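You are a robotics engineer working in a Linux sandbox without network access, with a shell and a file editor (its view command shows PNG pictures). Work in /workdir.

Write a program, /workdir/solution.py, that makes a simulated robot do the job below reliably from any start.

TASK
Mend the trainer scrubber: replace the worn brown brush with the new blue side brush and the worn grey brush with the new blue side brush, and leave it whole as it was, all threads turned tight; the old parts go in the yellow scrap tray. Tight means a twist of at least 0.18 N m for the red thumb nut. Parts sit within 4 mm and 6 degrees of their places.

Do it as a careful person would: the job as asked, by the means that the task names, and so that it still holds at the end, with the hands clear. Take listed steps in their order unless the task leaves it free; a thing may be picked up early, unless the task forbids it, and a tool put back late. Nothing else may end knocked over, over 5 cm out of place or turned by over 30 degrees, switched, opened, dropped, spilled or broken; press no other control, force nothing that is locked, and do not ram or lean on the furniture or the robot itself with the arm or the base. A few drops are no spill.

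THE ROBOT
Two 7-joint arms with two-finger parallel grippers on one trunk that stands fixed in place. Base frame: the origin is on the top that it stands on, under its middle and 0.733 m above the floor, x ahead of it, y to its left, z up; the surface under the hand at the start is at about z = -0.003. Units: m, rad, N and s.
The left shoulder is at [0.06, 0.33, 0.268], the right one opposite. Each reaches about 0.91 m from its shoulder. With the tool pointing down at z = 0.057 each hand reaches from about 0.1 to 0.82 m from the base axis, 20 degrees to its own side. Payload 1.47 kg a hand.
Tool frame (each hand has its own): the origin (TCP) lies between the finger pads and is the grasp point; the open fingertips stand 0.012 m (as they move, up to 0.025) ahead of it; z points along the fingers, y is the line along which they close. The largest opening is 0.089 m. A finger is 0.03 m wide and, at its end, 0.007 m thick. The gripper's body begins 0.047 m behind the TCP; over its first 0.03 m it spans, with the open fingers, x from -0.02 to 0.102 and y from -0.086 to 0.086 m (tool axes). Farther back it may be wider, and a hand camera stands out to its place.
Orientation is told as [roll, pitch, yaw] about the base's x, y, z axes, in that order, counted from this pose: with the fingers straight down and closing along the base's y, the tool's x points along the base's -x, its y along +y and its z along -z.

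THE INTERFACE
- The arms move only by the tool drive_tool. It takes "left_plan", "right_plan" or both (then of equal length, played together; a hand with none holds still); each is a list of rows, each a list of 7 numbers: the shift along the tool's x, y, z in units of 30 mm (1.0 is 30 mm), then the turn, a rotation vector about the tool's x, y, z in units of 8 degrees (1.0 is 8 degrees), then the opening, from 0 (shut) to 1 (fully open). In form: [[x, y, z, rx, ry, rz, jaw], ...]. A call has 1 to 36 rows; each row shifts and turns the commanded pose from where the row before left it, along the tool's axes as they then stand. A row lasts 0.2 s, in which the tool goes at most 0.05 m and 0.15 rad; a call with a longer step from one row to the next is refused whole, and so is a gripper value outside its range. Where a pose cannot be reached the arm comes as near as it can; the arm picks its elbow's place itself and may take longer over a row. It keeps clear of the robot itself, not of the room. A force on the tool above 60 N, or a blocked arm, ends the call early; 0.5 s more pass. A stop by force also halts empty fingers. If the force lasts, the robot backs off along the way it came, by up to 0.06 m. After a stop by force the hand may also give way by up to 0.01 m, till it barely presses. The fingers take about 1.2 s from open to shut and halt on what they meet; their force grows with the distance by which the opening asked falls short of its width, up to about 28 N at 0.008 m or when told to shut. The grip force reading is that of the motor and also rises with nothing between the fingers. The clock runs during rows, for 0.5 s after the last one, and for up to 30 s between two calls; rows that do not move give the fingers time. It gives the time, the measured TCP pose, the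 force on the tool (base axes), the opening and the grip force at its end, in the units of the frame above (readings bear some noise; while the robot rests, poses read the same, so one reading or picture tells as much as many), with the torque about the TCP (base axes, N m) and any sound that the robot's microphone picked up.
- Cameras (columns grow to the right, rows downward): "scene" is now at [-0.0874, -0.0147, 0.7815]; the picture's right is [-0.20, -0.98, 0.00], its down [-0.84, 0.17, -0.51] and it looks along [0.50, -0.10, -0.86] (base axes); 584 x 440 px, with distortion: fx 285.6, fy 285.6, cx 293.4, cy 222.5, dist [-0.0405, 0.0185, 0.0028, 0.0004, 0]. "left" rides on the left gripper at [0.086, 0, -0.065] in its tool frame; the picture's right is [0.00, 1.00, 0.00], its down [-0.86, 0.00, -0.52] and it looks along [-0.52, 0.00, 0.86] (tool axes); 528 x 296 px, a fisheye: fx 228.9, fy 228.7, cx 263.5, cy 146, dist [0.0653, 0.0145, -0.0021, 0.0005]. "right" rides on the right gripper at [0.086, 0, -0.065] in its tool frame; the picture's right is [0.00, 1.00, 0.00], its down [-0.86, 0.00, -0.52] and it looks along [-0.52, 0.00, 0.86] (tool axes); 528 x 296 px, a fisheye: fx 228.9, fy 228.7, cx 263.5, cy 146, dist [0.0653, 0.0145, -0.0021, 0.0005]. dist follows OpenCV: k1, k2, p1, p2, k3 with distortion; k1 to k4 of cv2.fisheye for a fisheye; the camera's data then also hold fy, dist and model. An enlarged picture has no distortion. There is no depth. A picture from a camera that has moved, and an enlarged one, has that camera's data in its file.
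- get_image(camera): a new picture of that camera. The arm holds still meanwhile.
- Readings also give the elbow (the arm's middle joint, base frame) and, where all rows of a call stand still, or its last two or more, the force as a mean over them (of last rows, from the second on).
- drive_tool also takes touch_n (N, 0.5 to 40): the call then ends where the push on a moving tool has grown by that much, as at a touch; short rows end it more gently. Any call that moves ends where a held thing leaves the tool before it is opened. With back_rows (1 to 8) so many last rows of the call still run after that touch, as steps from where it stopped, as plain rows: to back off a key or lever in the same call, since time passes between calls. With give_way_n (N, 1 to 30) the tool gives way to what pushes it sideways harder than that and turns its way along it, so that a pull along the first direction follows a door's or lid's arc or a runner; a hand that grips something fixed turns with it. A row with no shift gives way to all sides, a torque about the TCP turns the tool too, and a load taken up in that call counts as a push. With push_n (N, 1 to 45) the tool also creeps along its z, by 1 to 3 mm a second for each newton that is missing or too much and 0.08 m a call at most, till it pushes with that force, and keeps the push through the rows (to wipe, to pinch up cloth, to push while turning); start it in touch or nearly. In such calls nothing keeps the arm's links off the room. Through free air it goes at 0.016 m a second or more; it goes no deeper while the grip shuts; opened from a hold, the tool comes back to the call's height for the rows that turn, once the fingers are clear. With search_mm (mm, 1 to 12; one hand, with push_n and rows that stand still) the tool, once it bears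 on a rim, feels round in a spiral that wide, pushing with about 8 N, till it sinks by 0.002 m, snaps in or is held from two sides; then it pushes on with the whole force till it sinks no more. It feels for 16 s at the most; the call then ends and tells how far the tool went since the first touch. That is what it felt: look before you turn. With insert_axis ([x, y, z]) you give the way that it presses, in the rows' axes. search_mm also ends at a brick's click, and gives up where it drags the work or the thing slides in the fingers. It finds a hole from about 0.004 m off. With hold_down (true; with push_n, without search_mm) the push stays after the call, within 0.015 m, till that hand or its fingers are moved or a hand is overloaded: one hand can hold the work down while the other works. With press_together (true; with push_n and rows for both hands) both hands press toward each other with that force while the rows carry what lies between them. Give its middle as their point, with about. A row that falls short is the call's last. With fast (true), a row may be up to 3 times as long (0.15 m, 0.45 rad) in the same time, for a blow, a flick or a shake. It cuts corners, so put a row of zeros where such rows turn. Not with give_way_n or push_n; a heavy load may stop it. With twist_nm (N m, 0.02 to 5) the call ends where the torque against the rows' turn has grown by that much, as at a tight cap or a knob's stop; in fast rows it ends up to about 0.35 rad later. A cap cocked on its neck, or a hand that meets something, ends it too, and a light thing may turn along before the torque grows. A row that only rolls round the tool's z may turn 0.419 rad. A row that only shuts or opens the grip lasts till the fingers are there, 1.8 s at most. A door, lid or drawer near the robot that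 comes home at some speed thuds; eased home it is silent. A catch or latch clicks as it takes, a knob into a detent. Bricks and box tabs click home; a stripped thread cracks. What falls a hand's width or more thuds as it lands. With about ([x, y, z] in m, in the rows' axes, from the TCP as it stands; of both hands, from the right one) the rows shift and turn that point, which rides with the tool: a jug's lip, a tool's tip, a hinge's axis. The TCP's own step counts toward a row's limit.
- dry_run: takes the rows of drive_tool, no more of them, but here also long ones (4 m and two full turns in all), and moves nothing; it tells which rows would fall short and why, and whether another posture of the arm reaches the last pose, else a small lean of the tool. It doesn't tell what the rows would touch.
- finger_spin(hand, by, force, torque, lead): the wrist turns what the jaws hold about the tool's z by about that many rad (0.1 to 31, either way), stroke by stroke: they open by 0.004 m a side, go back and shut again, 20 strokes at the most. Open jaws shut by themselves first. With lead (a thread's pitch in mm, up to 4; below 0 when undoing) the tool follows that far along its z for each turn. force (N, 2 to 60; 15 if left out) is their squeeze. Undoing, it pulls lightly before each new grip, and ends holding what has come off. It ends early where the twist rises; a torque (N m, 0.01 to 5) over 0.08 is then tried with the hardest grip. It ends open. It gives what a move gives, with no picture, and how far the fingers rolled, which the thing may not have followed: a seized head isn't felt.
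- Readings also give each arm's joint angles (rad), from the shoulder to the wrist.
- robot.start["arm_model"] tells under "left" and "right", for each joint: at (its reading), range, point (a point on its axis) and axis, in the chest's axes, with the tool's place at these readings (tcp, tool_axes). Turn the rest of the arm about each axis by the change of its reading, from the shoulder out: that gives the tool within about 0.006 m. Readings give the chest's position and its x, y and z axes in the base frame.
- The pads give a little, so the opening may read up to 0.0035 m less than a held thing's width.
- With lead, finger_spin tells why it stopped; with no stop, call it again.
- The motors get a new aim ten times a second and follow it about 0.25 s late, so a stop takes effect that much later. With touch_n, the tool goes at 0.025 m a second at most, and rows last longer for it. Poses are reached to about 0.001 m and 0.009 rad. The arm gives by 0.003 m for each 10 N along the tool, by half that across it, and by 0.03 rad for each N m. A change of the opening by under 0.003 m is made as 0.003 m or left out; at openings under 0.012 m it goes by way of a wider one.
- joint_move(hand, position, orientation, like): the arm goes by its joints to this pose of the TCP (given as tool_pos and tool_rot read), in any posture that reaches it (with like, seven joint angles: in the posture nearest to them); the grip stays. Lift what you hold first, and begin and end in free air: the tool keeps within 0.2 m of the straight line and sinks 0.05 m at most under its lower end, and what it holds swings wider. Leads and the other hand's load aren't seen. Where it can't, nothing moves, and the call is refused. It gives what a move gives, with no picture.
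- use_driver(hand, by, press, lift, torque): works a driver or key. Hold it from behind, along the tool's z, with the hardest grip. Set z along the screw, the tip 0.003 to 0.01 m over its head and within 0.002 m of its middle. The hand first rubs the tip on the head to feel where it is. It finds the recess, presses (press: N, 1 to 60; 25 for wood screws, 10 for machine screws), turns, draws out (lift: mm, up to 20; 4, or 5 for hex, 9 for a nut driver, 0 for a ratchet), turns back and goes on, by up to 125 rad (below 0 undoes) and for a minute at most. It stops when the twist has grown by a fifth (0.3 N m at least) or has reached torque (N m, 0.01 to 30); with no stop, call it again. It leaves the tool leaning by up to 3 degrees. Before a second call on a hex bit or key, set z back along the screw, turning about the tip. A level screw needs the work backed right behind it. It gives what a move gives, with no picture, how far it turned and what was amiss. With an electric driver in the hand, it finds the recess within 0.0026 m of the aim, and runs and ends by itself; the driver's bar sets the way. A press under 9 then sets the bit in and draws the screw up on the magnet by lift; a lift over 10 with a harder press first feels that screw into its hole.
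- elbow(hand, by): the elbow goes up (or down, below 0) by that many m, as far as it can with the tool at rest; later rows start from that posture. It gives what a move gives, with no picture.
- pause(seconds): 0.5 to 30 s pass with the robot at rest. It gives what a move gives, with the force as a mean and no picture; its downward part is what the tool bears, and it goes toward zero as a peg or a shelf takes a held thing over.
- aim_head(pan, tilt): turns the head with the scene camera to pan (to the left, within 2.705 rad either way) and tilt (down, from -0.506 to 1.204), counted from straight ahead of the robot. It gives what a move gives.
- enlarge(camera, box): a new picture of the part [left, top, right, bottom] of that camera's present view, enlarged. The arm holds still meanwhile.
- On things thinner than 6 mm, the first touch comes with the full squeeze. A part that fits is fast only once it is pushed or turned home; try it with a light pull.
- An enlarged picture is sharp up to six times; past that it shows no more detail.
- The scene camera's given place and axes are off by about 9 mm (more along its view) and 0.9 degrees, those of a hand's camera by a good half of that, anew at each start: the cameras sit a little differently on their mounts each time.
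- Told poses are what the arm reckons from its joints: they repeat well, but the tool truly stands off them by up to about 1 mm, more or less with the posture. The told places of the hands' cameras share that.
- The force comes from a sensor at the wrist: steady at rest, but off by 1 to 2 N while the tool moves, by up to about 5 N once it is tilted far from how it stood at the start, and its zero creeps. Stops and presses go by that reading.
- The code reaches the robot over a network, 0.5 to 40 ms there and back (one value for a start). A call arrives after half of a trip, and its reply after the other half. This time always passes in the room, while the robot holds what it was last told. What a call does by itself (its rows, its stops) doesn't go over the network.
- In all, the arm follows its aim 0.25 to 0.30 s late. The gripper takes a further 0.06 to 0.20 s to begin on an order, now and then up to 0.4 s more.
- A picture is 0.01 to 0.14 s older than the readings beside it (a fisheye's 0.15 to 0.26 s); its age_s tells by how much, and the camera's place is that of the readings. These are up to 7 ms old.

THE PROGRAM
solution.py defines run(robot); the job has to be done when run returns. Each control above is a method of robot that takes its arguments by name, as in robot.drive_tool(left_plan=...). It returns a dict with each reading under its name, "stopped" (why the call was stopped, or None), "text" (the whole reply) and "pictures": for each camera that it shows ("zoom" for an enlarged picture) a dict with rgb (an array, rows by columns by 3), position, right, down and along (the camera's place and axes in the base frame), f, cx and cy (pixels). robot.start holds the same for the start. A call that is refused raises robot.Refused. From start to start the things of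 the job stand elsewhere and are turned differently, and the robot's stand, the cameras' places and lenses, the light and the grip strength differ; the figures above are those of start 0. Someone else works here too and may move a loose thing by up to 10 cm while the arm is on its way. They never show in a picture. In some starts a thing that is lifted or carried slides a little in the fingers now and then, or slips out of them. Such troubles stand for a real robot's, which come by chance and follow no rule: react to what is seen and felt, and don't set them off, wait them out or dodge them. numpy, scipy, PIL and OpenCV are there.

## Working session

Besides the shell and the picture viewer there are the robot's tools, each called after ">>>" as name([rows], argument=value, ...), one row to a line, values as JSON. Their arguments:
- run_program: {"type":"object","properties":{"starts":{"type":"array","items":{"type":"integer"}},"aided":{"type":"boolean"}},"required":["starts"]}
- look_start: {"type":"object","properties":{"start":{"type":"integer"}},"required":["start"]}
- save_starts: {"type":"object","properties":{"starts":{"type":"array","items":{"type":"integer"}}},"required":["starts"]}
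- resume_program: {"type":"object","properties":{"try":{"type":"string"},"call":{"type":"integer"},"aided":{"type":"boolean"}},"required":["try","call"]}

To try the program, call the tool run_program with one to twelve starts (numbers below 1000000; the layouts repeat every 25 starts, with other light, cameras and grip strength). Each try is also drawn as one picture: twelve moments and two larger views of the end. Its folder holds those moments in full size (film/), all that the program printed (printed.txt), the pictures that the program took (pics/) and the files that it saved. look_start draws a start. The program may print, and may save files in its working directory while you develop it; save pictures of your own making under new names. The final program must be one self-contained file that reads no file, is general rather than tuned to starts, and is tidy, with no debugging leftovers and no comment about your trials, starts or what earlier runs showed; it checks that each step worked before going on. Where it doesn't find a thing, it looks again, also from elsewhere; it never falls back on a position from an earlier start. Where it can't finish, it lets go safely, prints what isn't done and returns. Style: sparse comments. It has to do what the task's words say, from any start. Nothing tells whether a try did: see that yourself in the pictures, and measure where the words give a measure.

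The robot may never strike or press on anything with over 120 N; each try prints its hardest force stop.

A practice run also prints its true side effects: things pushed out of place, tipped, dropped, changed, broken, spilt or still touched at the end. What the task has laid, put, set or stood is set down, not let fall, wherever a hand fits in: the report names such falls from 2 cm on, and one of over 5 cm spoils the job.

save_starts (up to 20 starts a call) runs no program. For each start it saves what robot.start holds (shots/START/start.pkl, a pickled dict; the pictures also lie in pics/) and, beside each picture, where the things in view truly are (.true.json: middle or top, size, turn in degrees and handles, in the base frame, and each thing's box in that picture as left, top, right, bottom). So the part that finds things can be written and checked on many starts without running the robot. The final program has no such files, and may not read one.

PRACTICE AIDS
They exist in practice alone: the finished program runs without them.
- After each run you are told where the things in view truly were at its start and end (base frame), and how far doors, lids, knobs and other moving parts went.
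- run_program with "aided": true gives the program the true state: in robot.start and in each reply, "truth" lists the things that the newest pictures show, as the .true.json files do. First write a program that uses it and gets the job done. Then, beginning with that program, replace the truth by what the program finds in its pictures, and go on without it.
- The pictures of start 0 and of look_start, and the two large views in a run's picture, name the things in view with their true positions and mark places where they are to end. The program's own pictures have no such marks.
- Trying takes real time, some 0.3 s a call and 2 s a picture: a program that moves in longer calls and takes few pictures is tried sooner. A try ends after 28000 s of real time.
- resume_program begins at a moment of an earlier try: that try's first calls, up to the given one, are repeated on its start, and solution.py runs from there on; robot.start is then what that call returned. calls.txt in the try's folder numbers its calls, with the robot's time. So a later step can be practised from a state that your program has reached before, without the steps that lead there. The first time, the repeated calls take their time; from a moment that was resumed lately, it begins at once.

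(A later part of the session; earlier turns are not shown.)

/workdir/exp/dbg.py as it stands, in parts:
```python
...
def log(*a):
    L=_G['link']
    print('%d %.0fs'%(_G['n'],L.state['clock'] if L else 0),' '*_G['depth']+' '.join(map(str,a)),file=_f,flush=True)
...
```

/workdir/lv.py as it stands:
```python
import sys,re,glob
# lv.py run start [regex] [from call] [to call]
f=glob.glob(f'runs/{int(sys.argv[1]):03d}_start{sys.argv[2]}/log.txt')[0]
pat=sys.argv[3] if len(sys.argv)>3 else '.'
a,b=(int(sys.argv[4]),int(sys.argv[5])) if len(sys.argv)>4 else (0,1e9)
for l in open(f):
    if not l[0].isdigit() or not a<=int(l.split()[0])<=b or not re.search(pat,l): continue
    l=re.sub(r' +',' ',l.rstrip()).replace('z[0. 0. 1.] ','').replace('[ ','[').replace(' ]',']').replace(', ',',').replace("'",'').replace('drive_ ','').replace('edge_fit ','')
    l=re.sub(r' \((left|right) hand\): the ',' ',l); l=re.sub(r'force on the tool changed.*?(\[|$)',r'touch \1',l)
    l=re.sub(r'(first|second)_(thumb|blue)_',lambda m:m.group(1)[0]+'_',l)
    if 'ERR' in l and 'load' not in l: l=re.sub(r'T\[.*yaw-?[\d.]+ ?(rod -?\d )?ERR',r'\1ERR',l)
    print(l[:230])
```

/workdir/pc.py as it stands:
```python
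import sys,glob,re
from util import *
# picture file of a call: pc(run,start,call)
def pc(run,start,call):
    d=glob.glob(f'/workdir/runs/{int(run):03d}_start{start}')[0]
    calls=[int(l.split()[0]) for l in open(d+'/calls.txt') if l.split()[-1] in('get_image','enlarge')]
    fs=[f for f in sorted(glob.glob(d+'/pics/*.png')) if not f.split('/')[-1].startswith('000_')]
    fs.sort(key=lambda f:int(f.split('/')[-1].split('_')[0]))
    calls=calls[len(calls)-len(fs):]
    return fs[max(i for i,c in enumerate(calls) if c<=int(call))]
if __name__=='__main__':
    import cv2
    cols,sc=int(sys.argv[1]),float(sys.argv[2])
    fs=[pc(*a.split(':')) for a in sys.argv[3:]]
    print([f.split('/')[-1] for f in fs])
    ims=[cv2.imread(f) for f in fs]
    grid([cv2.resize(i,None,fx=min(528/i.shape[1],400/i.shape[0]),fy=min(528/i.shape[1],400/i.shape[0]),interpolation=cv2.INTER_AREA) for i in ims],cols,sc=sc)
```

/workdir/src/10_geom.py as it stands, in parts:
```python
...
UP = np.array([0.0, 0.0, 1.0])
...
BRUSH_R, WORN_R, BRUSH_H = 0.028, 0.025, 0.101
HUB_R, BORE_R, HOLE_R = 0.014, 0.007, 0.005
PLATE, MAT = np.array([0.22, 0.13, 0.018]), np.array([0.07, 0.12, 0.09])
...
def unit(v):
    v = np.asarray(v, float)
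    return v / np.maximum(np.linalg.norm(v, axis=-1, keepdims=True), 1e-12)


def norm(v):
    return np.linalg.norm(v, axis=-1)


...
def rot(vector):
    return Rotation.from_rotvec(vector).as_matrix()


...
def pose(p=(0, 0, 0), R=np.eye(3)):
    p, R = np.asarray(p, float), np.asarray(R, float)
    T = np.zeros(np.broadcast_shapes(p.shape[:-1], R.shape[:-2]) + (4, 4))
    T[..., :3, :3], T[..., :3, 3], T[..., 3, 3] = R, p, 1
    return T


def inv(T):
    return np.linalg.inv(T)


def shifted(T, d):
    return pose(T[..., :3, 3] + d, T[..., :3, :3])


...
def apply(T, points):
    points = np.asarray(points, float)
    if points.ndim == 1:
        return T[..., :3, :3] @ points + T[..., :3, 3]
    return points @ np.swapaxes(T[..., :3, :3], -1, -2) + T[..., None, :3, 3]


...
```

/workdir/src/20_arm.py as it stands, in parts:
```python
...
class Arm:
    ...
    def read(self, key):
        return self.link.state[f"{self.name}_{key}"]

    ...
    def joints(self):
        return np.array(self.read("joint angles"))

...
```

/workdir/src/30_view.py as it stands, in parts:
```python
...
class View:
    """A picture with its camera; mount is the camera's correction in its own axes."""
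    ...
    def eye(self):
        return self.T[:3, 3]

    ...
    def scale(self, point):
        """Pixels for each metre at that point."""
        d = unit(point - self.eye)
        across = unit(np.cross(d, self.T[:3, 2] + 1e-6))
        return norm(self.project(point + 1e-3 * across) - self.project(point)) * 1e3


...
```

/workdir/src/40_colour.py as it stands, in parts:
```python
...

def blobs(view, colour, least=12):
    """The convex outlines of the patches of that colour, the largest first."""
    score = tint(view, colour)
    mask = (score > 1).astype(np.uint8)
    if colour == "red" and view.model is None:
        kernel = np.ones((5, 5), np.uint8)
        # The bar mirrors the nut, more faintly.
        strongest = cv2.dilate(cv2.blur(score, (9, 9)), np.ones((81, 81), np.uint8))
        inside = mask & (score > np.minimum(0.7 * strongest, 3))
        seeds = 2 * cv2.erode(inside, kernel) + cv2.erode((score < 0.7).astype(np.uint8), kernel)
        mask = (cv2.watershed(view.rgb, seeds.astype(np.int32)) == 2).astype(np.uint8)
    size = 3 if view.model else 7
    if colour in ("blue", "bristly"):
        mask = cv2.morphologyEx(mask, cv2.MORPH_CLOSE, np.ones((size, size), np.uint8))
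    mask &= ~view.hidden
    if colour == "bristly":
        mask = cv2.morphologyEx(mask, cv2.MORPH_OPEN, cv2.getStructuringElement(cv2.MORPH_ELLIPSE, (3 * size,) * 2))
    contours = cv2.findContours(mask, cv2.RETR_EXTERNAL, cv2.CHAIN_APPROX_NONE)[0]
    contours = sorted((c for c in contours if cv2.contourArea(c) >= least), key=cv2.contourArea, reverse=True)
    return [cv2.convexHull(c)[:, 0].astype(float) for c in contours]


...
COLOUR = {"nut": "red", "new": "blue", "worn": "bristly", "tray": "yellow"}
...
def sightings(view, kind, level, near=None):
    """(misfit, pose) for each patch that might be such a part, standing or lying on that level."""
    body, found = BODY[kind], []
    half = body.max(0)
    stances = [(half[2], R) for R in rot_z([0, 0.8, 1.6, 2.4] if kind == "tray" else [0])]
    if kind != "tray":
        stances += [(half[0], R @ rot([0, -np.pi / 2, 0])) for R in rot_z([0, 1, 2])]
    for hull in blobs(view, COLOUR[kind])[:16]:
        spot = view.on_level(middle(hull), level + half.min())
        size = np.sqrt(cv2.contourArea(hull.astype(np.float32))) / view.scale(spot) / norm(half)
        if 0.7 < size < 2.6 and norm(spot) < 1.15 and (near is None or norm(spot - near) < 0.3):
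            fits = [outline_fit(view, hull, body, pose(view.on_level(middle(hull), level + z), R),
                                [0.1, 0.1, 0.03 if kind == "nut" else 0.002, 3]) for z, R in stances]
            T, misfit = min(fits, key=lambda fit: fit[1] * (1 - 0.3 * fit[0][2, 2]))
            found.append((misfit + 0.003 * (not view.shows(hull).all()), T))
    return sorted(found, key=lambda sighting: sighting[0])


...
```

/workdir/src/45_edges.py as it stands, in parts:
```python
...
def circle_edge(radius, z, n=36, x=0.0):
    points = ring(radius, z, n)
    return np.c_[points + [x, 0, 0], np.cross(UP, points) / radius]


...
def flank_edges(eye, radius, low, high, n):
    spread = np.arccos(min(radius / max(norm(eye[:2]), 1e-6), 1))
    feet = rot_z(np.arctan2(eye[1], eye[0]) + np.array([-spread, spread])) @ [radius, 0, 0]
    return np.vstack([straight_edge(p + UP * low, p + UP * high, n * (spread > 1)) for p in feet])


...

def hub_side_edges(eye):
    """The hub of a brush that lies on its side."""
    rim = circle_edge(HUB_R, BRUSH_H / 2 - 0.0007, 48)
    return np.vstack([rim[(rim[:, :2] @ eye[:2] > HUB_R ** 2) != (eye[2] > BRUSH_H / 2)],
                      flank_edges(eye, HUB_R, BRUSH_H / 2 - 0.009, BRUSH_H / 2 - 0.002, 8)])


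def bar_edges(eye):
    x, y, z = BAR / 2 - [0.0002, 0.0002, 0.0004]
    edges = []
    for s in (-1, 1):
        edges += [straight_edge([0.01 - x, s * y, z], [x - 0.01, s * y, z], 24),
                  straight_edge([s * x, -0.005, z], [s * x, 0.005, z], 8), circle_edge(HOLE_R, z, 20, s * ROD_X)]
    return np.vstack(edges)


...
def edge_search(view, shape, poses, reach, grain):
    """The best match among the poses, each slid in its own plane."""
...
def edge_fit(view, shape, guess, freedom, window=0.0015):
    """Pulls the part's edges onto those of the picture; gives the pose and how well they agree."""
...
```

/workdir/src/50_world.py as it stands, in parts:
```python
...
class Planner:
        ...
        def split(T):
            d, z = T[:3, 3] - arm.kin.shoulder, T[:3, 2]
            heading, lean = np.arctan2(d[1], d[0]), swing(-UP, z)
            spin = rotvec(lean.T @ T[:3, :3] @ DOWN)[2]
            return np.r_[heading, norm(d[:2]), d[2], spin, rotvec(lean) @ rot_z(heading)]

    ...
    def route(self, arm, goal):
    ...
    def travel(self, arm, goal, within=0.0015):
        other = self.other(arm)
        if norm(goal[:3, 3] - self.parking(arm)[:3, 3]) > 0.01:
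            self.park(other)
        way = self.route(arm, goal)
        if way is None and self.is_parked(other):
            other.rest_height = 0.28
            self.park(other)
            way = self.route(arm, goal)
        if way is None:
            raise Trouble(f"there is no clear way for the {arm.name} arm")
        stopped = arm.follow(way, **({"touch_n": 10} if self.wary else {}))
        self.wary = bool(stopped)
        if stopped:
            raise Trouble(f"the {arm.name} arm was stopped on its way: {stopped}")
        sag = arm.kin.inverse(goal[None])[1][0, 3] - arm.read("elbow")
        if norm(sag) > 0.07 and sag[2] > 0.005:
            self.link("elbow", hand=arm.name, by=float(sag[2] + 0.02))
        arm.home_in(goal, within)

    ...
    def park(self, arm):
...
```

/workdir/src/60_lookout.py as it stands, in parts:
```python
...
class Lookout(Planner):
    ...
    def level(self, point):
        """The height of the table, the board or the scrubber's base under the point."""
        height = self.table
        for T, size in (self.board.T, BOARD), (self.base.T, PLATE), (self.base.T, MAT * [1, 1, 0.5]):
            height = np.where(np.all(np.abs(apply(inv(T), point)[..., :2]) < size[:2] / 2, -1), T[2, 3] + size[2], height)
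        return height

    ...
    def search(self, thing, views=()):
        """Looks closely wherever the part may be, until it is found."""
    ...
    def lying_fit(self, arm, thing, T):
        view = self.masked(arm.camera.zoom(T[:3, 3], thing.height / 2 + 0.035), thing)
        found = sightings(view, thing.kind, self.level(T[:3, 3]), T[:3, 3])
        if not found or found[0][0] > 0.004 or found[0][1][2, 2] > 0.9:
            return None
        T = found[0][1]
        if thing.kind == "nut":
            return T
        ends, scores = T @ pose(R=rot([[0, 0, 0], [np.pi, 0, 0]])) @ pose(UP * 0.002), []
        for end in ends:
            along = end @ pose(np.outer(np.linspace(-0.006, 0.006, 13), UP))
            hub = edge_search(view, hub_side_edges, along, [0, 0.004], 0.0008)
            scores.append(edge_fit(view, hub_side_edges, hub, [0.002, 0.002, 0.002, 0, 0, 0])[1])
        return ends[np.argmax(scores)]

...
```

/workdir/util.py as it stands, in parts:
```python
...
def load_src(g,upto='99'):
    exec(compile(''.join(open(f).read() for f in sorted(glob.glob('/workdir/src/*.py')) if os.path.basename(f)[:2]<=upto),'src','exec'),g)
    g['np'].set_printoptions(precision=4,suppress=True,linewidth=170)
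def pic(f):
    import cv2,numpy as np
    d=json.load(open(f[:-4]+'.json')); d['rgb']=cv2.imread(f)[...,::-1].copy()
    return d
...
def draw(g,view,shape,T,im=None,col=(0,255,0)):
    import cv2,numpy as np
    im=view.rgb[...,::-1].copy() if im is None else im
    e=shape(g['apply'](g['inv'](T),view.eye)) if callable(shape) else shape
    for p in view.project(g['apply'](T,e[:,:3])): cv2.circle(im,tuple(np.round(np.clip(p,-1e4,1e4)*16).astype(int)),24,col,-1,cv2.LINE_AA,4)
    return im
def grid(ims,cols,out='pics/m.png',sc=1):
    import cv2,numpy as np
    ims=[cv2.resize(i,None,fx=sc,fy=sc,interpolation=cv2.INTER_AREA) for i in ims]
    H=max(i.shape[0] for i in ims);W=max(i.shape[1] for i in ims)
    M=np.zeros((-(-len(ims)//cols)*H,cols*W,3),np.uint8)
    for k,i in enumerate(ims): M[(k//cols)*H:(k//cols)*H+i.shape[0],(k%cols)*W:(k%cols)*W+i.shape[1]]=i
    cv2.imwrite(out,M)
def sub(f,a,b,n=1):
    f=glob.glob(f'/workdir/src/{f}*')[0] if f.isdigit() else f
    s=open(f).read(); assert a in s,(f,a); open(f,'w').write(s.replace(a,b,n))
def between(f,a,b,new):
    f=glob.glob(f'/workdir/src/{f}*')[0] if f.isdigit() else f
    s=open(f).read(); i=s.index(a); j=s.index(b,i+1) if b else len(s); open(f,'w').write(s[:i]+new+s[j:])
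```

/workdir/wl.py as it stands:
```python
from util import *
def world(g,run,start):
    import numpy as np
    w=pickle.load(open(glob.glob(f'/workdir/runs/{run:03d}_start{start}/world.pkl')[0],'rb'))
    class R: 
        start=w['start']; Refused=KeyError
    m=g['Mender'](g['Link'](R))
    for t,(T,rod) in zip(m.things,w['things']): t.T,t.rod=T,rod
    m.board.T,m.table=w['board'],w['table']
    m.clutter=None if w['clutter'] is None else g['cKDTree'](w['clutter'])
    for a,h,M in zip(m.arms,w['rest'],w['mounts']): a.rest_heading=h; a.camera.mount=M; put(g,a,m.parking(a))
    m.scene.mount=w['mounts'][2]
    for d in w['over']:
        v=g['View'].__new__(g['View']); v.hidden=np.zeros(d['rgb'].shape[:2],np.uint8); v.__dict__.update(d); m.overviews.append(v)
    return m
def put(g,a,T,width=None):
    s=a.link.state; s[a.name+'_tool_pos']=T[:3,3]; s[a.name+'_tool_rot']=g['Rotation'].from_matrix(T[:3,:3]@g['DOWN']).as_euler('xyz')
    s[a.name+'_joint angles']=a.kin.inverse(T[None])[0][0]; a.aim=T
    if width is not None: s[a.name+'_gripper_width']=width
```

```bash
cd /workdir; python lv.py 17 21 'search|look_at \[|lying|< measure' 85 125 | cut -c1-130 | head -20; echo; python lv.py 17 5 '!!' | cut -c1-120 | head -5; for s in 1 2 4 7 17 24; do echo $s; python lv.py 17 $s '!!' | cut -c1-120 | head -3; done
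```

```text
87 122s < measure_tray right = True
87 122s < measure = True rod 0 ERR tray [-0.8 -0.5 -0.2] yaw -0.0 tilt 0/0.0
87 122s > search f_brush (View,View,View,View)
87 122s > look_at [0.2428 -0.0951 0.0348] 0.17
91 131s < measure = True rod 0 ERR new [-0.5 -0. 1.4] yaw -68.0 tilt 0/0.3
91 131s > search s_brush (View,View,View,View)
91 131s > look_at [0.3476 -0.1847 0.0348] 0.17
97 134s < measure = False rod 0 ERR new [-3.4 13.3 18.7] yaw -46.1 tilt 90/0.0
107 148s > look_at [0.3503 -0.1935 0.0348] 0.17
112 152s < measure = False rod 0 ERR new [-0.7 4.5 5.] yaw 84.9 tilt 90/90.0
112 152s > look_at [-0.5715 -0.4908 0.0348] 0.17
118 167s < measure = False rod 0 ERR new [-814.5 -395.8 -12.9] yaw 173.5 tilt 0/0.0
118 167s > look_at [0.2223 -0.0065 0.0348] 0.17
122 182s > look_at [0.7198 -0.0568 0.0348] 0.17

429 632s !! search the second blue brush was not found
429 632s !! let_go the second blue brush was not found
429 632s !! set_down the second blue brush was not found
429 632s !! set_aside the second blue brush was not found
429 632s !! fetch the second blue brush was not found
1
413 611s !! pick_up the hand met something on its way down to the second blue brush
413 611s !! fetch the hand met something on its way down to the second blue brush
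413 611s !! put_on the hand met something on its way down to the second blue brush
2
204 317s !! SOUND [heard: thud]
204 317s !! travel a part slipped out of the right hand
204 317s !! set_aside a part slipped out of the right hand
4
360 542s !! pick_up the hand met something on its way down to the second blue brush
360 542s !! fetch the hand met something on its way down to the second blue brush
360 542s !! put_on the hand met something on its way down to the second blue brush
7
211 344s !! travel a part slipped out of the right hand
211 344s !! set_aside a part slipped out of the right hand
211 344s !! unscrew a part slipped out of the right hand
17
314 481s !! slide_on the first blue brush found no seat
314 481s !! put_on the first blue brush found no seat
24
218 339s !! set_down a part slipped out of the left hand
218 339s !! set_aside a part slipped out of the left hand
218 339s !! unscrew a part slipped out of the left hand
```

```bash
cd /workdir && python lv.py 17 21 '.' 92 112 | cut -c1-130 | grep -v travel | head -14; echo;  python lv.py 17 5 '.' 355 392 | cut -c1-170 | grep -v 'travel\|> plan\|> meas' | head -24; python pc.py 3 0.75 17:21:96 17:21:111 17:21:112
```

```text
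92 133s < look_at = left
92 133s > measure left s_brush
94 134s < hub_edges = (T[0.3493 -0.1921 0.0328] z[-0.003 -0.002 1.] yaw-48.1,0.2049)
96 134s < hub_edges = (T[0.3452 -0.2051 0.0284] z[0.002 0.002 1.] yaw-24.8,0.2155)
97 134s < hub_edges = (T[0.3716 -0.2091 0.0382] z[-0.001 -0.001 1.] yaw73.9,0.1754)
97 134s < measure = False rod 0 ERR new [-3.4 13.3 18.7] yaw -46.1 tilt 90/0.0
97 134s > head_sweep
107 148s < head_sweep = (View,View,View)
107 148s > look_at [0.3503 -0.1935 0.0348] 0.17
108 151s < look_at = right
108 151s > measure right s_brush
111 152s < hub_edges = (T[0.3559 -0.1936 0.0376] z[-0.001 0. 1.] yaw-52.8,0.1932)
112 152s < hub_edges = (T[0.3815 -0.1931 0.0373] z[-0. 0.001 1.] yaw-37.0,0.1989)
112 152s < measure = False rod 0 ERR new [-0.7 4.5 5.] yaw 84.9 tilt 90/90.0

357 536s . elbow r {hand: right,by: 0.0847066074400437} [0.3968,-0.3605,0.1188] F [-0.8,-0.1,-0.6] T [0.01,-0.05,-0.13] w 0.0556 j [-2.714,-2.644]
357 536s > set_down right T[0.3966 -0.3567 0.0599] z[-0. 0. 1.] yaw-84.7
359 538s < hub_edges = (T[0.3956 -0.351 0.0765] z[-0. -0. 1.] yaw-84.7,0.265)
359 538s < measure_load = False T[-0.0244 0. 0.0129] z[0.94 0. -0.342] yaw180.0ERR new [0.3 -2.3 5.2] yaw -90.7 tilt 180/0.0
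361 540s . r {touch_n: 3.5} [0.3959,-0.3609,0.097] F [-0.5,-0.4,-0.4] T [-0.01,-0.04,-0.08] w 0.0556 j [-2.517,-2.595]
362 542s . r {touch_n: 3.5} [0.396,-0.3603,0.0924] F [-0.6,-0.3,0.5] T [0.01,-0.03,-0.08] w 0.0556 j [-2.515,-2.595] row 4 touch 
364 543s < hub_edges = (T[0.3948 -0.3504 0.0504] z[0.001 -0. 1.] yaw-84.8,0.2666)
364 543s < measure_load = False T[-0.0244 0. 0.0129] z[0.94 0. -0.342] yaw180.0ERR new [0.6 -2.6 5.] yaw -90.7 tilt 180/0.0
364 543s > let_go right T[0.3966 -0.3567 0.0599] z[-0. 0. 1.] yaw-84.7
369 549s < hub_edges = (T[0.3941 -0.3446 0.0478] z[-0.001 0.004 1.] yaw-84.7,0.2603)
371 549s < hub_edges = (T[0.3941 -0.3444 0.0478] z[0.001 0.002 1.] yaw8.8,0.2541)
371 549s < measure = False rod 0 ERR new [1.6 -2.7 -0.1] yaw -90.7 tilt 180/0.0
371 549s > search s_brush
371 549s > look_at [0.3966 -0.3567 0.0374] 0.22
373 555s . elbow r {hand: right,by: 0.07093997974692455} [0.3968,-0.3568,0.2575] F [-0.4,-0.2,-0.2] T [0.03,-0.05,-0.02] w 0.0888 j [-2.826,-0.15]
373 555s < look_at = right
375 556s < hub_edges = (T[0.3984 -0.3589 0.0547] z[-0.001 0. 1.] yaw-84.7,0.1916)
377 556s < hub_edges = (T[0.3868 -0.3531 0.0389] z[-0.001 -0. 1.] yaw1.8,0.2658)
377 556s < measure = False rod 0 ERR new [1.6 -2.7 -0.1] yaw -90.7 tilt 180/0.0
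377 556s > head_sweep
379 563s . joint_ r {hand: right,position: [0.4302,-0.3289,0.4665],orientation: [-0.002,0.0,-3.14],like: [0.0012291863827177255,-0.2582698371379019,0.0,1.6148749368671327
388 572s < head_sweep = (View,View,View)
388 572s > look_at [0.2423 -0.1463 0.0374] 0.22
389 576s < look_at = left
['114_zoom.png', '130_zoom.png', '131_zoom.png']
```

View /workdir/pics/m.png

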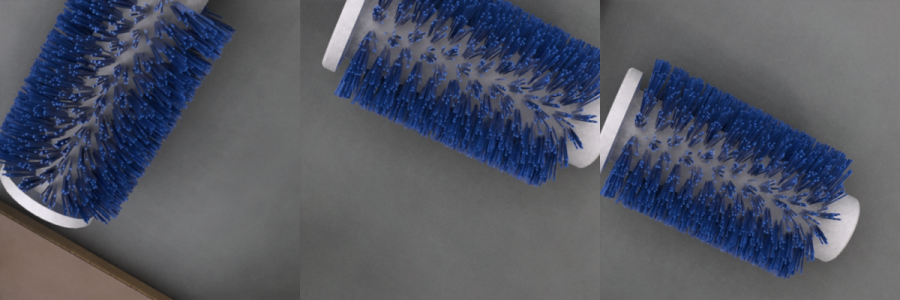

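```bash
cd /workdir && cat > /tmp/ed.py <<'EOF'
from util import *
between('45','def hub_side_edges','def bar_edges','''def side_edges(eye, radius, end, length):
    """The bare end of a brush that lies on its side."""
    way = np.sign(end)
    rim = circle_edge(radius, end - 0.0007 * way, 48)
    return np.vstack([rim[(rim[:, :2] @ eye[:2] > radius ** 2) != (eye[2] * way > end * way)],
                      flank_edges(eye, radius, end - length * way, end - 0.0015 * way, 8)])


def lying_edges(eye):
    return np.vstack([side_edges(eye, HUB_R, BRUSH_H / 2, 0.009), side_edges(eye, FOOT_R, -BRUSH_H / 2, 0.004)])


''')
sub('10','HUB_R, BORE_R, HOLE_R = 0.014,','HUB_R, FOOT_R, BORE_R, HOLE_R = 0.014, 0.022,')
sub('60','hub_side_edges','lying_edges',2)
sub('40','def blobs(view, colour, least=12):','def blobs(view, colour, least=12, gap=3):')
between('40','    size = 3 if view.model else 7','    contours = cv2.find','''    mask &= ~view.hidden
    kernel = cv2.getStructuringElement(cv2.MORPH_ELLIPSE, (int(gap) | 1,) * 2)
    if colour == "blue":
        mask = cv2.morphologyEx(mask, cv2.MORPH_CLOSE, kernel)
    if colour == "bristly":
        mask = cv2.morphologyEx(cv2.morphologyEx(mask, cv2.MORPH_CLOSE, kernel[::3, ::3]), cv2.MORPH_OPEN, kernel)
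''')
sub('40','''    for hull in blobs(view, COLOUR[kind])[:16]:''','''    for hull in blobs(view, COLOUR[kind], gap=3 if near is None else min(0.01 * view.scale(near), 21))[:16]:''')
sub('50','''            self.park(other)
        way = self.route(arm, goal)
        if way is None and''','''            self.park(other)
            if abs(arm.joints[2]) > 1.4 and not arm.load:
                self.park(arm)
        way = self.route(arm, goal)
        if way is None and''')
EOF
python /tmp/ed.py; cat > t_ly.py <<'EOF'
from wl import *; from pc import pc
import re
load_src(globals())
ims=[]
for run,s in [tuple(map(int,a.split(':'))) for a in sys.argv[1:]]:
    m=world(globals(),run,s)
    L=[l for l in open(f'runs/{run:03d}_start{s}/log.txt') if '> lying_fit' in l][:3]
    for l in L:
        c=int(l.split()[0]); arm=m.arms['right' in l.split()[4]]; near=np.array(re.search(r'T\[([^]]*)\]',l).group(1).split(),float)
        kind='worn' if 'worn' in l else 'new'
        f=[f for f in (pc(run,s,c+1),pc(run,s,c+2)) if 'zoom' in f][0]
        v=View(pic(f),arm.camera.mount,arm.camera.gain)
        found=sightings(v,kind,m.level(near),near); im=v.rgb[...,::-1].copy()
        if found:
            T=found[0][1]; ends=T @ pose(R=rot([[0, 0, 0], [np.pi, 0, 0]])) @ pose(UP * 0.002); out=[]
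            for FOOT_R in (0.02,0.021,0.024,0.023,0.022):
                fits=[edge_fit(v,lying_edges,edge_search(v,lying_edges,e@pose(np.outer(np.linspace(-0.006, 0.006, 13), UP)),[0,0.004],0.0008),[0.002,0.002,0.002,0.02,0.02,0]) for e in ends]
                out.append([f[1] for f in fits])
            print(s,c,round(found[0][0],4),np.array(out).round(2).tolist())
            draw(globals(),v,lying_edges,max(fits,key=lambda f:f[1])[0],im)
        ims.append(im)
grid(ims,5,sc=0.55)
EOF
python t_ly.py 17:5 17:1 17:4 | cut -c1-150
```

```text
5 97 0.0004 [[0.57, 0.21], [0.47, 0.24], [0.36, 0.25], [0.36, 0.23], [0.37, 0.24]]
5 347 0.0013 [[0.46, 0.09], [0.25, 0.19], [0.2, 0.18], [0.18, 0.13], [0.21, 0.15]]
1 119 0.0003 [[0.25, 0.67], [0.26, 0.63], [0.24, 0.52], [0.27, 0.51], [0.23, 0.52]]
1 408 0.0004 [[0.11, 0.54], [-0.02, 0.58], [-0.0, 0.63], [-0.04, 0.6], [0.11, 0.54]]
1 425 0.0004 [[0.06, 0.56], [0.12, 0.44], [0.06, 0.53], [0.07, 0.51], [0.08, 0.57]]
4 103 0.0003 [[0.66, 0.26], [0.59, 0.26], [0.46, 0.26], [0.45, 0.21], [0.46, 0.23]]
4 355 0.0004 [[0.57, 0.25], [0.54, 0.2], [0.41, 0.21], [0.42, 0.21], [0.56, 0.21]]
4 372 0.0004 [[0.57, 0.16], [0.55, 0.17], [0.33, 0.16], [0.39, 0.15], [0.4, 0.16]]
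```

View /workdir/pics/m.png

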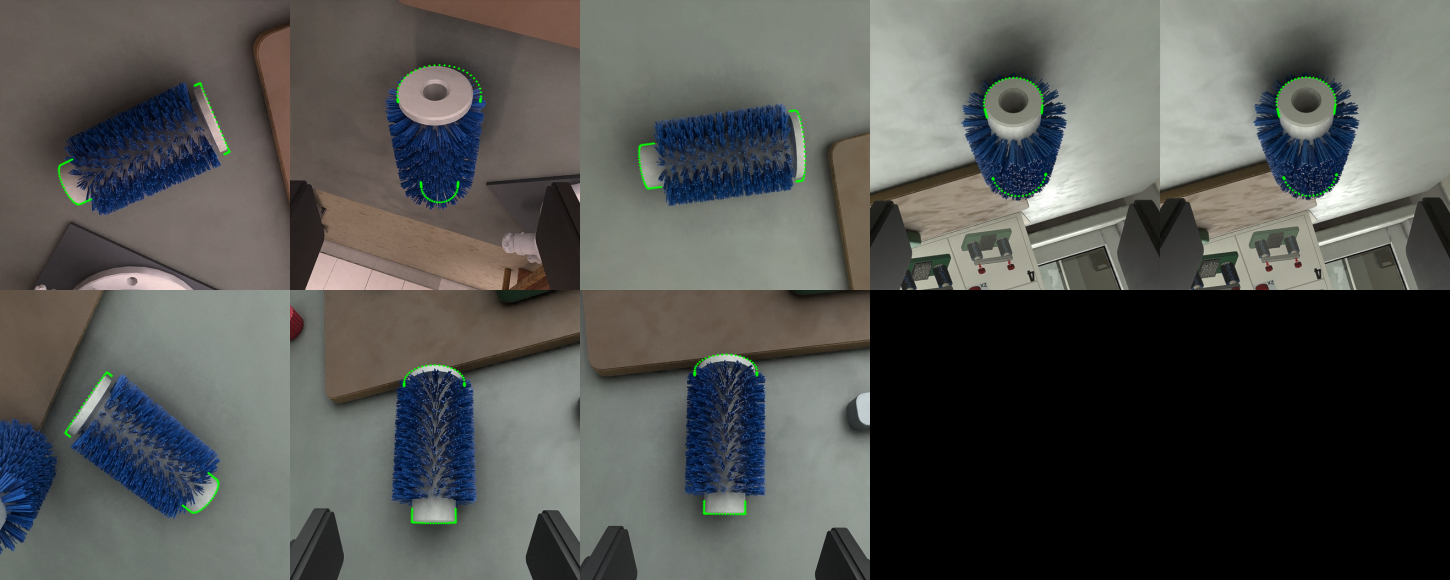

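```bash
cd /workdir && python - <<'EOF'
from util import *
sub('10','0.014, 0.022,','0.014, 0.02,')
sub('60','[0.002, 0.002, 0.002, 0, 0, 0]','[0.002, 0.002, 0.002, 0.02, 0.02, 0]')
EOF
f(){ python lv.py "$@" | cut -c1-185 | grep -v 'travel\|> plan\|> meas\|edges\|!! [fp]'; }; f 17 1 'touch|pick_up' 405 430 | head -6;  f 17 4 'touch|pick_up' 350 377 | head -6; f 17 17 . 306 330 | head -14
```

```text
413 611s . l {touch_n: 4} [0.7953,0.1791,0.024] F [2.2,-0.9,1.6] T [0.22,0.3,-0.18] w 0.084 j [-0.414,0.939] row 10 touch 
416 616s . l {touch_n: 6} [0.7943,0.179,0.0442] F [2.1,-0.8,0.4] T [0.17,0.25,-0.19] w 0.0887 j [-0.419,0.949]
422 623s > pick_up s_brush left T[0.0033 0. 0.0123] z[-0.819 0. -0.574] yaw180.0 T[0.7952 0.1784 0.0224] z[0.161 -0.59 -0.791] yaw74.7
430 638s . l {touch_n: 4} [0.796,0.1797,0.0242] F [1.9,0.2,3.5] T [0.24,0.38,-0.23] w 0.0843 j [-0.428,0.93]
351 525s > pick_up s_brush right T[-0.0028 0. 0.0128] z[0.707 0. -0.707] yaw180.0 T[0.3469 -0.1348 0.0295] z[-0.167 0.711 -0.683] yaw74.2
360 542s . r {touch_n: 4} [0.3477,-0.1375,0.0304] F [-0.8,0.8,1.1] T [0.0,-0.11,-0.03] w 0.084 j [-0.323,-2.36] row 10 touch 
363 547s . r {touch_n: 6} [0.3475,-0.1379,0.0504] F [-0.7,0.1,-0.2] T [0.0,-0.05,-0.06] w 0.0888 j [-0.332,-2.288]
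369 552s > pick_up s_brush right T[-0.0033 0. 0.0283] z[0.819 0. -0.574] yaw180.0 T[0.3457 -0.1517 0.0286] z[0.012 0.573 -0.819] yaw88.8
377 564s . r {touch_n: 4} [0.3451,-0.1514,0.0289] F [-0.4,0.2,0.4] T [-0.07,-0.05,-0.02] w 0.0835 j [-0.496,-2.484]
309 464s . l {touch_n: 4} [0.2575,-0.1157,0.24] F [-0.3,-0.3,0.5] T [0.01,0.0,0.0] w 0.0559 j [0.579,-0.037] row 6 touch 
311 465s < measure_load = True T[-0.0055 -0.0012 0.0405] z[-0.006 0.001 -1.] yaw-180.0ERR new [-0.2 5.3 -3.5] yaw -180.0 tilt 2/0.2
312 476s . l {push_n: 6,search_mm: 4} [0.2568,-0.1088,0.1668] F [-0.1,-1.4,0.1] T [0.01,-0.05,0.0] w 0.0559 j [0.574,-0.002] [the left tool went since the first touch: [-0.0012,0.0071,-
313 479s . l {touch_n: 4} [0.2568,-0.1085,0.1205] F [-0.8,0.5,0.1] T [0.02,-0.11,0.0] w 0.0559 j [0.559,0.04]
314 481s . l {touch_n: 4} [0.2568,-0.1083,0.1094] F [-0.7,0.8,2.7] T [0.02,-0.01,0.0] w 0.0559 j [0.552,0.054]
314 481s !! slide_on the first blue brush found no seat
314 481s > recover
315 483s > back_out left
316 485s . l {touch_n: 6} [0.257,-0.1082,0.1284] F [-0.2,-0.2,-0.1] T [0.06,0.0,0.0] w 0.0559 j [0.562,0.03]
317 487s . l {touch_n: 6} [0.2567,-0.1084,0.1493] F [0.1,-0.5,0.1] T [0.07,0.01,0.0] w 0.0559 j [0.571,0.009]
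318 489s . l {touch_n: 6} [0.2571,-0.1086,0.1692] F [-0.1,-0.3,-0.2] T [0.04,-0.02,-0.01] w 0.0559 j [0.574,-0.01]
319 491s . l {touch_n: 6} [0.2572,-0.1083,0.1891] F [-0.1,-0.2,0.0] T [0.03,-0.03,0.0] w 0.0559 j [0.578,-0.028]
320 493s . l {touch_n: 6} [0.2567,-0.1083,0.2096] F [-0.2,-0.3,-0.3] T [0.05,-0.02,0.0] w 0.0559 j [0.578,-0.04]
321 495s . l {touch_n: 6} [0.2566,-0.1079,0.2304] F [-0.2,-0.3,0.0] T [0.04,-0.03,0.0] w 0.0559 j [0.578,-0.051]
```

```bash
cd /workdir && python lv.py 17 17 'edges|ERR' 296 311 | cut -c1-150;  python pc.py 3 0.7 17:17:302 17:17:307 17:17:311
```

```text
301 454s < hub_edges = (T[0.1811 0.0181 0.075] z[-0.001 0.012 1.] yaw63.2,0.5062)
301 454s < measure_load = True T[-0.0068 -0.001 0.0415] z[-0.008 0.001 -1.] yaw-180.0ERR new [4.1 6.1 -4.] yaw 179.2 tilt 0/0.7
304 458s < stud_edges = (T[0.2568 -0.1077 0.078] yaw-39.9,0.5063)
305 458s < hub_edges = (T[0.2389 -0.0567 0.2278] z[-0.002 0.003 1.] yaw110.0,0.4363)
305 458s < measure_load = True T[-0.0064 -0.001 0.0416] z[-0.013 0.001 -1.] yaw-180.0ERR new [-1.1 7.3 -4.2] yaw -180.0 tilt 1/0.2
311 465s < hub_edges = (T[0.2568 -0.1097 0.1995] z[0. -0.003 1.] yaw110.0,0.5203)
311 465s < measure_load = True T[-0.0055 -0.0012 0.0405] z[-0.006 0.001 -1.] yaw-180.0ERR new [-0.2 5.3 -3.5] yaw -180.0 tilt 2/0.2
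['341_zoom.png', '345_zoom.png', '351_zoom.png']
```

View /workdir/pics/m.png

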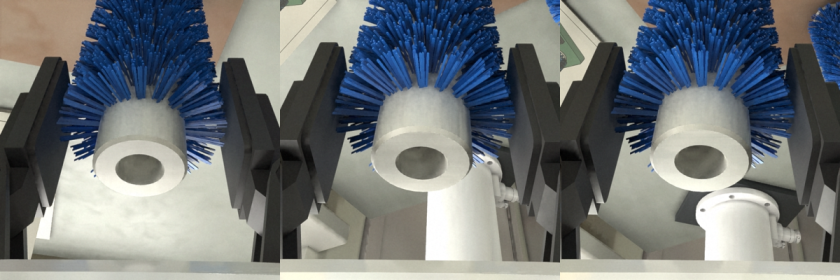

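```bash
cd /workdir && cat > st_load.py <<'EOF'
import glob,re,sys,numpy as np
np.set_printoptions(precision=1,suppress=True,linewidth=170)
n=0
for f in sorted(sum([glob.glob(f'runs/{int(r):03d}_*/log.txt') for r in sys.argv[1:]],[])):
    last=None
    for l in open(f):
        if '> lift' in l: last=None
        m=re.search(r'measure_load \w* ?= (\w+) T\[([^]]*)\] z\[([^]]*)\].*ERR (\w+) \[([^]]*)\].*tilt (\S+)',l)
        if not m: continue
        n+=1; h=np.array(m[2].split(),float)*1e3; e=np.array(m[5].split(),float)
        jump=last is not None and np.abs(h-last).max()>2.5; last=h
        if (np.abs(e).max()>2.5 or m[1]=='False' or jump or abs(h[0])>3 and abs(float(m[3].split()[0]))<0.2) and np.abs(e).max()<40: print(f[5:-8],l.split()[0],m[4],m[1],h,m[3].split()[0],'err',e,m[6],'JUMP'*int(jump))
print(n)
EOF
python st_load.py 14 16 17 | cut -c1-120 | head -50
```

```text
014_start19 342 worn True [-5.1  0.3 40.4] -0.012 err [-2.9 -4.4 -2.8] 0/0.9 
014_start19 347 worn True [-3.8  0.1 39.7] -0.022 err [-3.2 -1.  -2.8] 1/0.6 
014_start19 352 worn True [-4.   0.1 40.1] -0.017 err [-3.4 -1.5 -2.9] 2/0.1 
014_start19 384 new False [ 0.6 -0.2 37. ] 0.001 err [ 0.7 -0.2  1.6] 0/0.2 
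016_start0 314 new False [-16.    0.   27.7] 0.5 err [-1.1 -0.1 26.6] 0/0.3 
016_start0 475 new False [-1.2 -0.2 37.9] 0.016 err [-1.3 -0.5  0.6] 0/0.2 
016_start0 528 nut True [-3.2  0.  21.1] -0.024 err [-3.2 -2.3 -2.4] 0/1.5 
016_start0 624 nut True [-1.1 -0.2 18. ] 0.012 err [-2.6 -1.2 -0.9] 0/0.5 
016_start0 628 nut True [-1.7  0.5 17.9] 0.019 err [-2.7 -2.2 -1.4] 0/1.3 
016_start3 324 worn True [-6.   0.6 39.8] -0.012 err [-1.3  6.9 -2.5] 0/1.1 JUMP
016_start3 329 worn True [-4.6  0.4 39.4] -0.017 err [-1.9  6.3 -2.3] 1/0.4 
016_start3 389 new True [-7.2 -0.2 40.5] -0.001 err [-6.1 -2.3 -2.5] 0/1.1 JUMP
016_start3 412 worn True [-5.8  0.4 39.4] -0.016 err [-4.4  5.3 -1.9] 0/1.0 
016_start3 417 worn True [-5.2  0.5 39.5] -0.022 err [-4.3 -3.7 -2.5] 1/0.2 
016_start3 422 worn True [-4.9  0.4 39.2] -0.024 err [-3.8 -3.5 -1.7] 1/0.4 
016_start3 473 new True [-7.1  0.7 40.8] -0.015 err [-4.7  5.8 -2.5] 0/1.0 JUMP
016_start3 479 new True [-6.3  0.4 40.4] -0.019 err [-3.6  5.6 -2.4] 1/0.4 
016_start3 483 new False [-6.3  0.4 40.4] -0.019 err [-4.4  5.3 -1.8] 1/0.4 
016_start3 487 new True [-6.7  0.2 40.6] -0.013 err [-3.9  5.1 -2.5] 0/1.0 
016_start4 279 worn True [-5.6  0.1 40. ] -0.014 err [-4.1  4.1 -3.1] 0/0.8 
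016_start4 282 worn True [ 0.5  0.3 36.7] 0.001 err [ 0.1 -0.4  0.3] 1/0.7 JUMP
016_start4 353 worn True [-7.4  0.7 41.3] -0.003 err [-1.2  6.4 -3.7] 1/1.1 JUMP
016_start4 358 worn True [-6.7  0.5 41.1] -0.007 err [-1.   6.3 -3.3] 1/0.6 
016_start4 398 worn True [-7.1  0.5 40.6] -0.003 err [-0.6  6.2 -3.3] 0/0.9 
016_start4 401 worn True [-6.   0.4 40. ] -0.013 err [-2.8  3.4 -3.1] 1/0.6 
016_start4 406 worn True [-1.2  0.2 37.2] 0.009 err [0.1 0.2 0.4] 1/1.2 JUMP
016_start4 1133 worn True [-6.6  0.7 40. ] -0.002 err [ 0.4  5.6 -3.5] 0/1.0 
016_start4 1136 worn True [-6.5  0.7 39.9] -0.001 err [-0.1  6.  -3.1] 0/0.6 
016_start4 1141 worn True [-6.6  0.3 40.1] -0.002 err [ 0.1  6.6 -3.3] 0/0.6 
016_start4 1157 worn True [-7.   0.2 41.9] 0.001 err [ 1.3  5.8 -3.7] 0/1.0 
016_start4 1160 worn True [-6.4 -0.  41.3] -0.003 err [-0.2  5.2 -3.4] 1/0.5 
016_start4 1165 worn True [-6.6  0.1 41.5] -0.002 err [-0.2  5.6 -3.2] 1/0.5 
016_start4 1305 worn True [-7.3  0.3 41.1] -0.001 err [ 0.5  5.6 -3.7] 0/0.9 
016_start4 1308 worn False [-7.3  0.3 41.1] -0.001 err [-2.5  5.3 -3.6] 1/0.2 
016_start4 1313 worn True [-6.8  0.3 40.6] -0.004 err [-2.1  5.7 -2.9] 1/0.4 
016_start4 1351 worn True [-5.2  0.7 40.9] -0.004 err [-2.9  5.  -3.4] 0/0.6 
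016_start4 1354 worn True [-5.2  1.  40.6] -0.006 err [-2.6  5.  -3.5] 1/0.3 
016_start4 1359 worn True [-1.5  0.1 38.2] 0.005 err [-0.6  2.  -0.8] 1/0.7 JUMP
016_start7 318 new True [-6.   0.2 40.6] -0.006 err [-4.4  4.5 -3.5] 1/0.8 JUMP
016_start7 324 new True [-5.3  0.  40.2] -0.01 err [-4.7  3.3 -2.9] 1/0.5 
016_start7 328 new True [-5.4 -0.  39.8] -0.013 err [-3.9  3.9 -2.7] 1/0.5 
016_start7 332 new True [-5.9 -0.  40. ] -0.015 err [-4.3  4.  -2.6] 0/0.8 
016_start7 390 worn False [-16.    0.   27.7] 0.5 err [ 0.3  1.3 25.3] 0/0.5 
016_start7 424 worn False [-16.    0.   27.7] 0.5 err [ 0.8  0.6 24.9] 0/0.1 
016_start7 459 worn False [-16.    0.   27.7] 0.5 err [ 0.5  0.3 25. ] 0/0.0 
016_start7 495 worn False [-16.    0.   27.7] 0.5 err [-0.1  1.1 24.8] 0/0.3 
016_start7 528 worn False [-16.    0.   27.7] 0.5 err [ 0.1  1.1 25.1] 0/0.1 
016_start8 334 new True [-4.6  0.1 41.5] 0.017 err [-0.3  1.4 -0.9] 0/0.8 JUMP
017_start1 293 worn True [-5.2 -0.8 40.3] -0.026 err [-1.   6.2 -3.4] 0/1.0 JUMP
017_start1 298 worn True [-1.2 -0.6 38.8] -0.046 err [ 0.3  2.4 -1.4] 1/1.1 JUMP
```

```bash
cd /workdir && cat > ds_load.py <<'EOF'
from wl import *; from pc import pc
import re
load_src(globals())
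def PT(s):
    m=re.search(r'T\[([^]]*)\] z\[([^]]*)\] yaw(-?[\d.]+)',s); p,z=(np.array(m[i].split(),float) for i in(1,2)); a=np.radians(float(m[3])); z=unit(z)
    x=np.array([np.cos(a),np.sin(a),0]); x[2]=-(x@z)/z[2]; x=unit(x); return pose(p,np.c_[x,np.cross(z,x),z])
D=[]
for f in sorted(sum([glob.glob(f'runs/{int(r):03d}_*/log.txt') for r in sys.argv[1:]],[])):
    run,s=int(f[5:8]),int(f[14:-8])
    if not os.path.exists(f[:-7]+'world.pkl'): continue
    m=world(globals(),run,s); k=0; fit=None
    for l in open(f):
        if '> lift' in l: k+=1
        if '> measure_load' in l: arm=m.arms['right' in l]; fit=None
        if 'edge_fit' in l: fit=l
        r=re.search(r'measure_load \w* ?= (\w+) .*ERR (\w+) \[([^]]*)\].*tilt (\d+)',l)
        if r and fit and r[1]=='True' and (run,s,k>12)!=(16,4,True):
            held,T=PT(l),PT(fit); tool=T@inv(held); true=T[:3,3]-np.array(r[3].split(),float)/1e3
            D.append(dict(id=(run,s,int(l.split()[0]),k),f=pc(run,s,l.split()[0]),mount=arm.camera.mount,gain=arm.camera.gain,tool=tool,held=held,true=apply(inv(tool),true),kind=r[2],tilt=int(r[4])))
pickle.dump(D,open('ds_load.pkl','wb')); print(len(D))
import itertools
for key,g in itertools.groupby(D,key=lambda d:d['id'][:2]+d['id'][3:]):
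    g=list(g); t=np.array([d['true'] for d in g])*1e3; nom=np.array([0,0,{'nut':18.4,'bar':19.4}.get(g[0]['kind'],37)])
    if np.ptp(t,axis=0).max()>2.2 or g[0]['held'][2,2]<-0.99 and np.abs(t-nom).max()>2.5: print(key,g[0]['kind'],t.round(1).tolist(),[d['tilt'] for d in g])
EOF
python ds_load.py 14 16 17 | cut -c1-170
```

```text
471
(14, 19, 1) nut [[0.6, -1.1, 21.6], [-0.6, 0.3, 21.7], [-0.8, -0.0, 22.0]] [1, 1, 1]
(14, 19, 2) nut [[0.3, 0.0, 20.2], [-0.9, 0.3, 20.1], [-0.5, 0.5, 21.0]] [0, 1, 0]
(16, 0, 1) nut [[-0.4, 0.5, 20.1], [1.7, -0.2, 21.0], [1.6, -0.5, 20.9]] [0, 0, 0]
(16, 0, 2) nut [[-0.2, 0.5, 21.0], [0.6, 0.7, 21.1], [1.0, 1.1, 21.6]] [1, 1, 0]
(16, 1, 1) nut [[-1.5, 0.6, 21.0], [-0.6, 0.5, 20.5], [0.2, -0.1, 20.7]] [1, 1, 0]
(16, 2, 1) nut [[0.1, 0.4, 20.4], [-0.2, 0.4, 20.6], [-0.1, 0.4, 21.0]] [1, 0, 0]
(16, 3, 2) nut [[-0.0, -0.2, 21.9], [0.3, -0.3, 21.2], [0.7, -0.0, 21.1]] [0, 1, 0]
(16, 4, 1) nut [[0.6, 0.2, 20.6], [0.5, 0.1, 21.6], [-0.1, -0.2, 21.1]] [0, 0, 0]
(16, 7, 1) nut [[-1.3, -0.8, 20.6], [0.3, 1.4, 20.4], [-0.7, 0.7, 20.5]] [0, 0, 0]
(16, 7, 2) nut [[-0.7, -1.1, 20.6], [0.7, 1.1, 20.4], [-0.1, 1.2, 20.8]] [0, 1, 1]
(16, 8, 1) nut [[-0.2, -0.2, 21.0], [0.0, -0.1, 20.3], [0.0, 0.2, 20.8]] [0, 1, 1]
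(16, 8, 2) nut [[0.9, -0.9, 22.1], [-0.7, -0.1, 22.6], [-0.6, 0.2, 21.7]] [0, 0, 0]
(16, 8, 3) bar [[-0.6, 0.2, 24.1], [0.3, -0.2, 25.5], [0.8, -0.4, 25.5]] [0, 0, 0]
(16, 8, 4) worn [[-1.6, -0.5, 38.3], [-1.1, -0.2, 40.9], [-1.9, -0.9, 41.1]] [0, 0, 0]
(16, 8, 5) new [[-1.5, 0.1, 38.9], [-0.9, 0.4, 39.0], [-0.7, 0.3, 38.8], [-1.0, 0.3, 38.9], [-3.2, 0.4, 40.6]] [0, 1, 0, 0, 0]
(16, 8, 6) worn [[-0.2, -0.5, 39.2], [-0.7, -0.3, 39.6], [-0.6, 0.2, 39.4]] [0, 1, 1]
(16, 8, 7) new [[-1.4, -0.0, 39.1], [-1.8, -0.2, 39.1], [-2.3, -0.5, 39.6], [-2.1, -0.0, 38.5]] [0, 0, 0, 0]
(17, 17, 2) nut [[0.9, 0.0, 21.2], [0.5, 0.2, 20.6], [0.2, 0.0, 20.4]] [0, 0, 0]
(17, 17, 6) new [[-0.5, -0.3, 36.8], [-0.8, 0.4, 44.1], [-1.0, 0.2, 43.9]] [0, 0, 0]
(17, 2, 1) nut [[-0.3, 0.5, 21.6], [0.2, 0.3, 21.6], [0.2, 0.0, 22.0]] [0, 0, 0]
(17, 2, 2) nut [[-1.0, 0.5, 21.6]] [0]
(17, 2, 7) new [[-3.9, -0.1, 39.2], [-3.6, 0.0, 39.7], [-3.6, 0.6, 39.9]] [5, 3, 0]
(17, 24, 1) nut [[-0.1, -0.4, 20.6], [-1.0, 0.4, 20.8], [-0.4, -0.3, 21.3]] [0, 0, 0]
(17, 24, 3) bar [[0.1, -0.3, 21.2], [0.5, -1.0, 22.3], [0.4, -0.5, 22.5]] [0, 0, 0]
(17, 24, 7) worn [[-19.7, 0.3, 25.2], [-22.9, -0.2, 24.4], [-23.0, -0.0, 24.5]] [0, 1, 1]
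(17, 4, 1) nut [[-0.1, 0.0, 21.4], [-0.4, -0.4, 21.5], [0.5, -0.9, 21.4]] [0, 0, 0]
(17, 4, 2) nut [[0.8, 0.4, 20.2], [0.2, -0.5, 20.9], [0.4, 0.2, 20.7]] [0, 0, 0]
(17, 5, 2) nut [[0.1, -0.4, 21.2], [0.0, -0.0, 21.2], [0.5, -0.3, 21.2]] [0, 1, 1]
```

```bash
cd /workdir && nproc && cat > t_load.py <<'EOF'
import os; os.environ['OMP_NUM_THREADS']='1'; os.environ['OPENBLAS_NUM_THREADS']='1'
from wl import *
load_src(globals()); cv2.setNumThreads(1)
from multiprocessing import Pool
D=[d for d in pickle.load(open('ds_load.pkl','rb')) if d['kind'] in('new','worn')]
def hub2(ch,nb,fl,inner_all=True):
    def f(eye):
        top = BRUSH_H / 2
        foot=circle_edge(HUB_R, top-ch, 48)
        return np.vstack([circle_edge(HUB_R-ch, top, 48),foot[foot[:, :2] @ eye[:2] > HUB_R ** 2][:48*inner_all], circle_edge(BORE_R, top, nb),flank_edges(eye, HUB_R, top - 0.009, top - 0.002, fl)])
    return f
V={'old':hub_edges,'a':hub2(0.001,24,6),'b':hub2(0.001,24,6,False),'c':hub2(0.0008,32,8),'d':hub2(0.0012,32,8)}
def one(a):
    d,k=a; shape=V[k]; view=View(pic(d['f']),d['mount'],d['gain']); rng=np.random.default_rng(d['id'][2])
    T=d['tool']@pose(d['true'],d['held'][:3,:3]); true=T[:3,3].copy(); T=shifted(T,UP*rng.uniform(0,0.005))@pose([rng.uniform(-0.003,0.003),0,0])
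    poses = [shifted(T,-UP*slid) for slid in np.arange(-0.0015, 0.028, 0.0015)]
    T = edge_search(view, shape, poses, [0.01, 0.001], 0.0007)
    T, score = edge_fit(view, shape, T, [0.01, 0.001, 0.01, 0.004, 0.03, 0])
    return (T[:3,3]-true)@unit(true-view.eye)*1e3,norm(T[:3,3]-true)*1e3,score
if __name__=='__main__':
  with Pool() as p:
    for k in V:
        r=np.array(p.map(one,[(d,k) for d in D])); print(k,len(r),'depth',np.percentile(r[:,0],[1,10,50,90,99]).round(1),'err',np.percentile(r[:,1],[50,90,99,100]).round(1),'score',np.percentile(r[:,2],[0,5,50]).round(2))
EOF
python t_load.py
```

```text
2
old 229 depth [-1.7 -1.1  0.3  6.2  7.8] err [1.4 7.  8.4 9.1] score [0.36 0.42 0.55]
a 229 depth [-3.8 -1.4 -0.4  0.6  1.3] err [1.  1.8 4.4 5.7] score [0.32 0.45 0.56]
b 229 depth [-4.8 -1.4 -0.3  0.6  1.5] err [1.  1.8 4.9 5.7] score [0.33 0.46 0.6 ]
c 229 depth [-3.2 -1.2 -0.2  0.8  1.8] err [1.  1.7 3.8 5.2] score [0.32 0.38 0.5 ]
d 229 depth [-3.5 -1.9 -0.7  0.2  0.8] err [1.2 2.1 4.  5.1] score [0.28 0.41 0.53]
```

```bash
cd /workdir && python - <<'EOF'
s=open('t_load.py').read()
s=s.replace("V={'old':hub_edges,'a':hub2(0.001,24,6),'b':hub2(0.001,24,6,False),'c':hub2(0.0008,32,8),'d':hub2(0.0012,32,8)}","V={'e':hub2(0.001,32,10)}")
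s+="""        bad=np.argsort(-r[:,1])[:5].tolist()+np.argsort(r[:,2])[:3].tolist(); print([(D[i]['id'],r[i].round(2).tolist()) for i in bad]); grid([cv2.imread(D[i]['f']) for i in bad],8,sc=0.36)
"""
open('t_load.py','w').write(s)
EOF
python t_load.py
```

```text
e 229 depth [-3.4 -1.3 -0.3  0.6  1.9] err [1.  1.8 4.1 5.7] score [0.33 0.43 0.57]
[((17, 24, 271, 4), [-5.57, 5.71, 0.53]), ((17, 1, 289, 4), [4.95, 5.52, 0.38]), ((17, 1, 436, 8), [-3.85, 4.14, 0.67]), ((17, 7, 392, 7), [-3.51, 4.08, 0.33]), ((17, 17, 437, 8), [-2.02, 3.73, 0.43]), ((17, 1, 468, 9), [0.61, 1.18, 0.33]), ((17, 7, 392, 7), [-3.51, 4.08, 0.33]), ((17, 1, 472, 9), [-2.28, 2.73, 0.36])]
```

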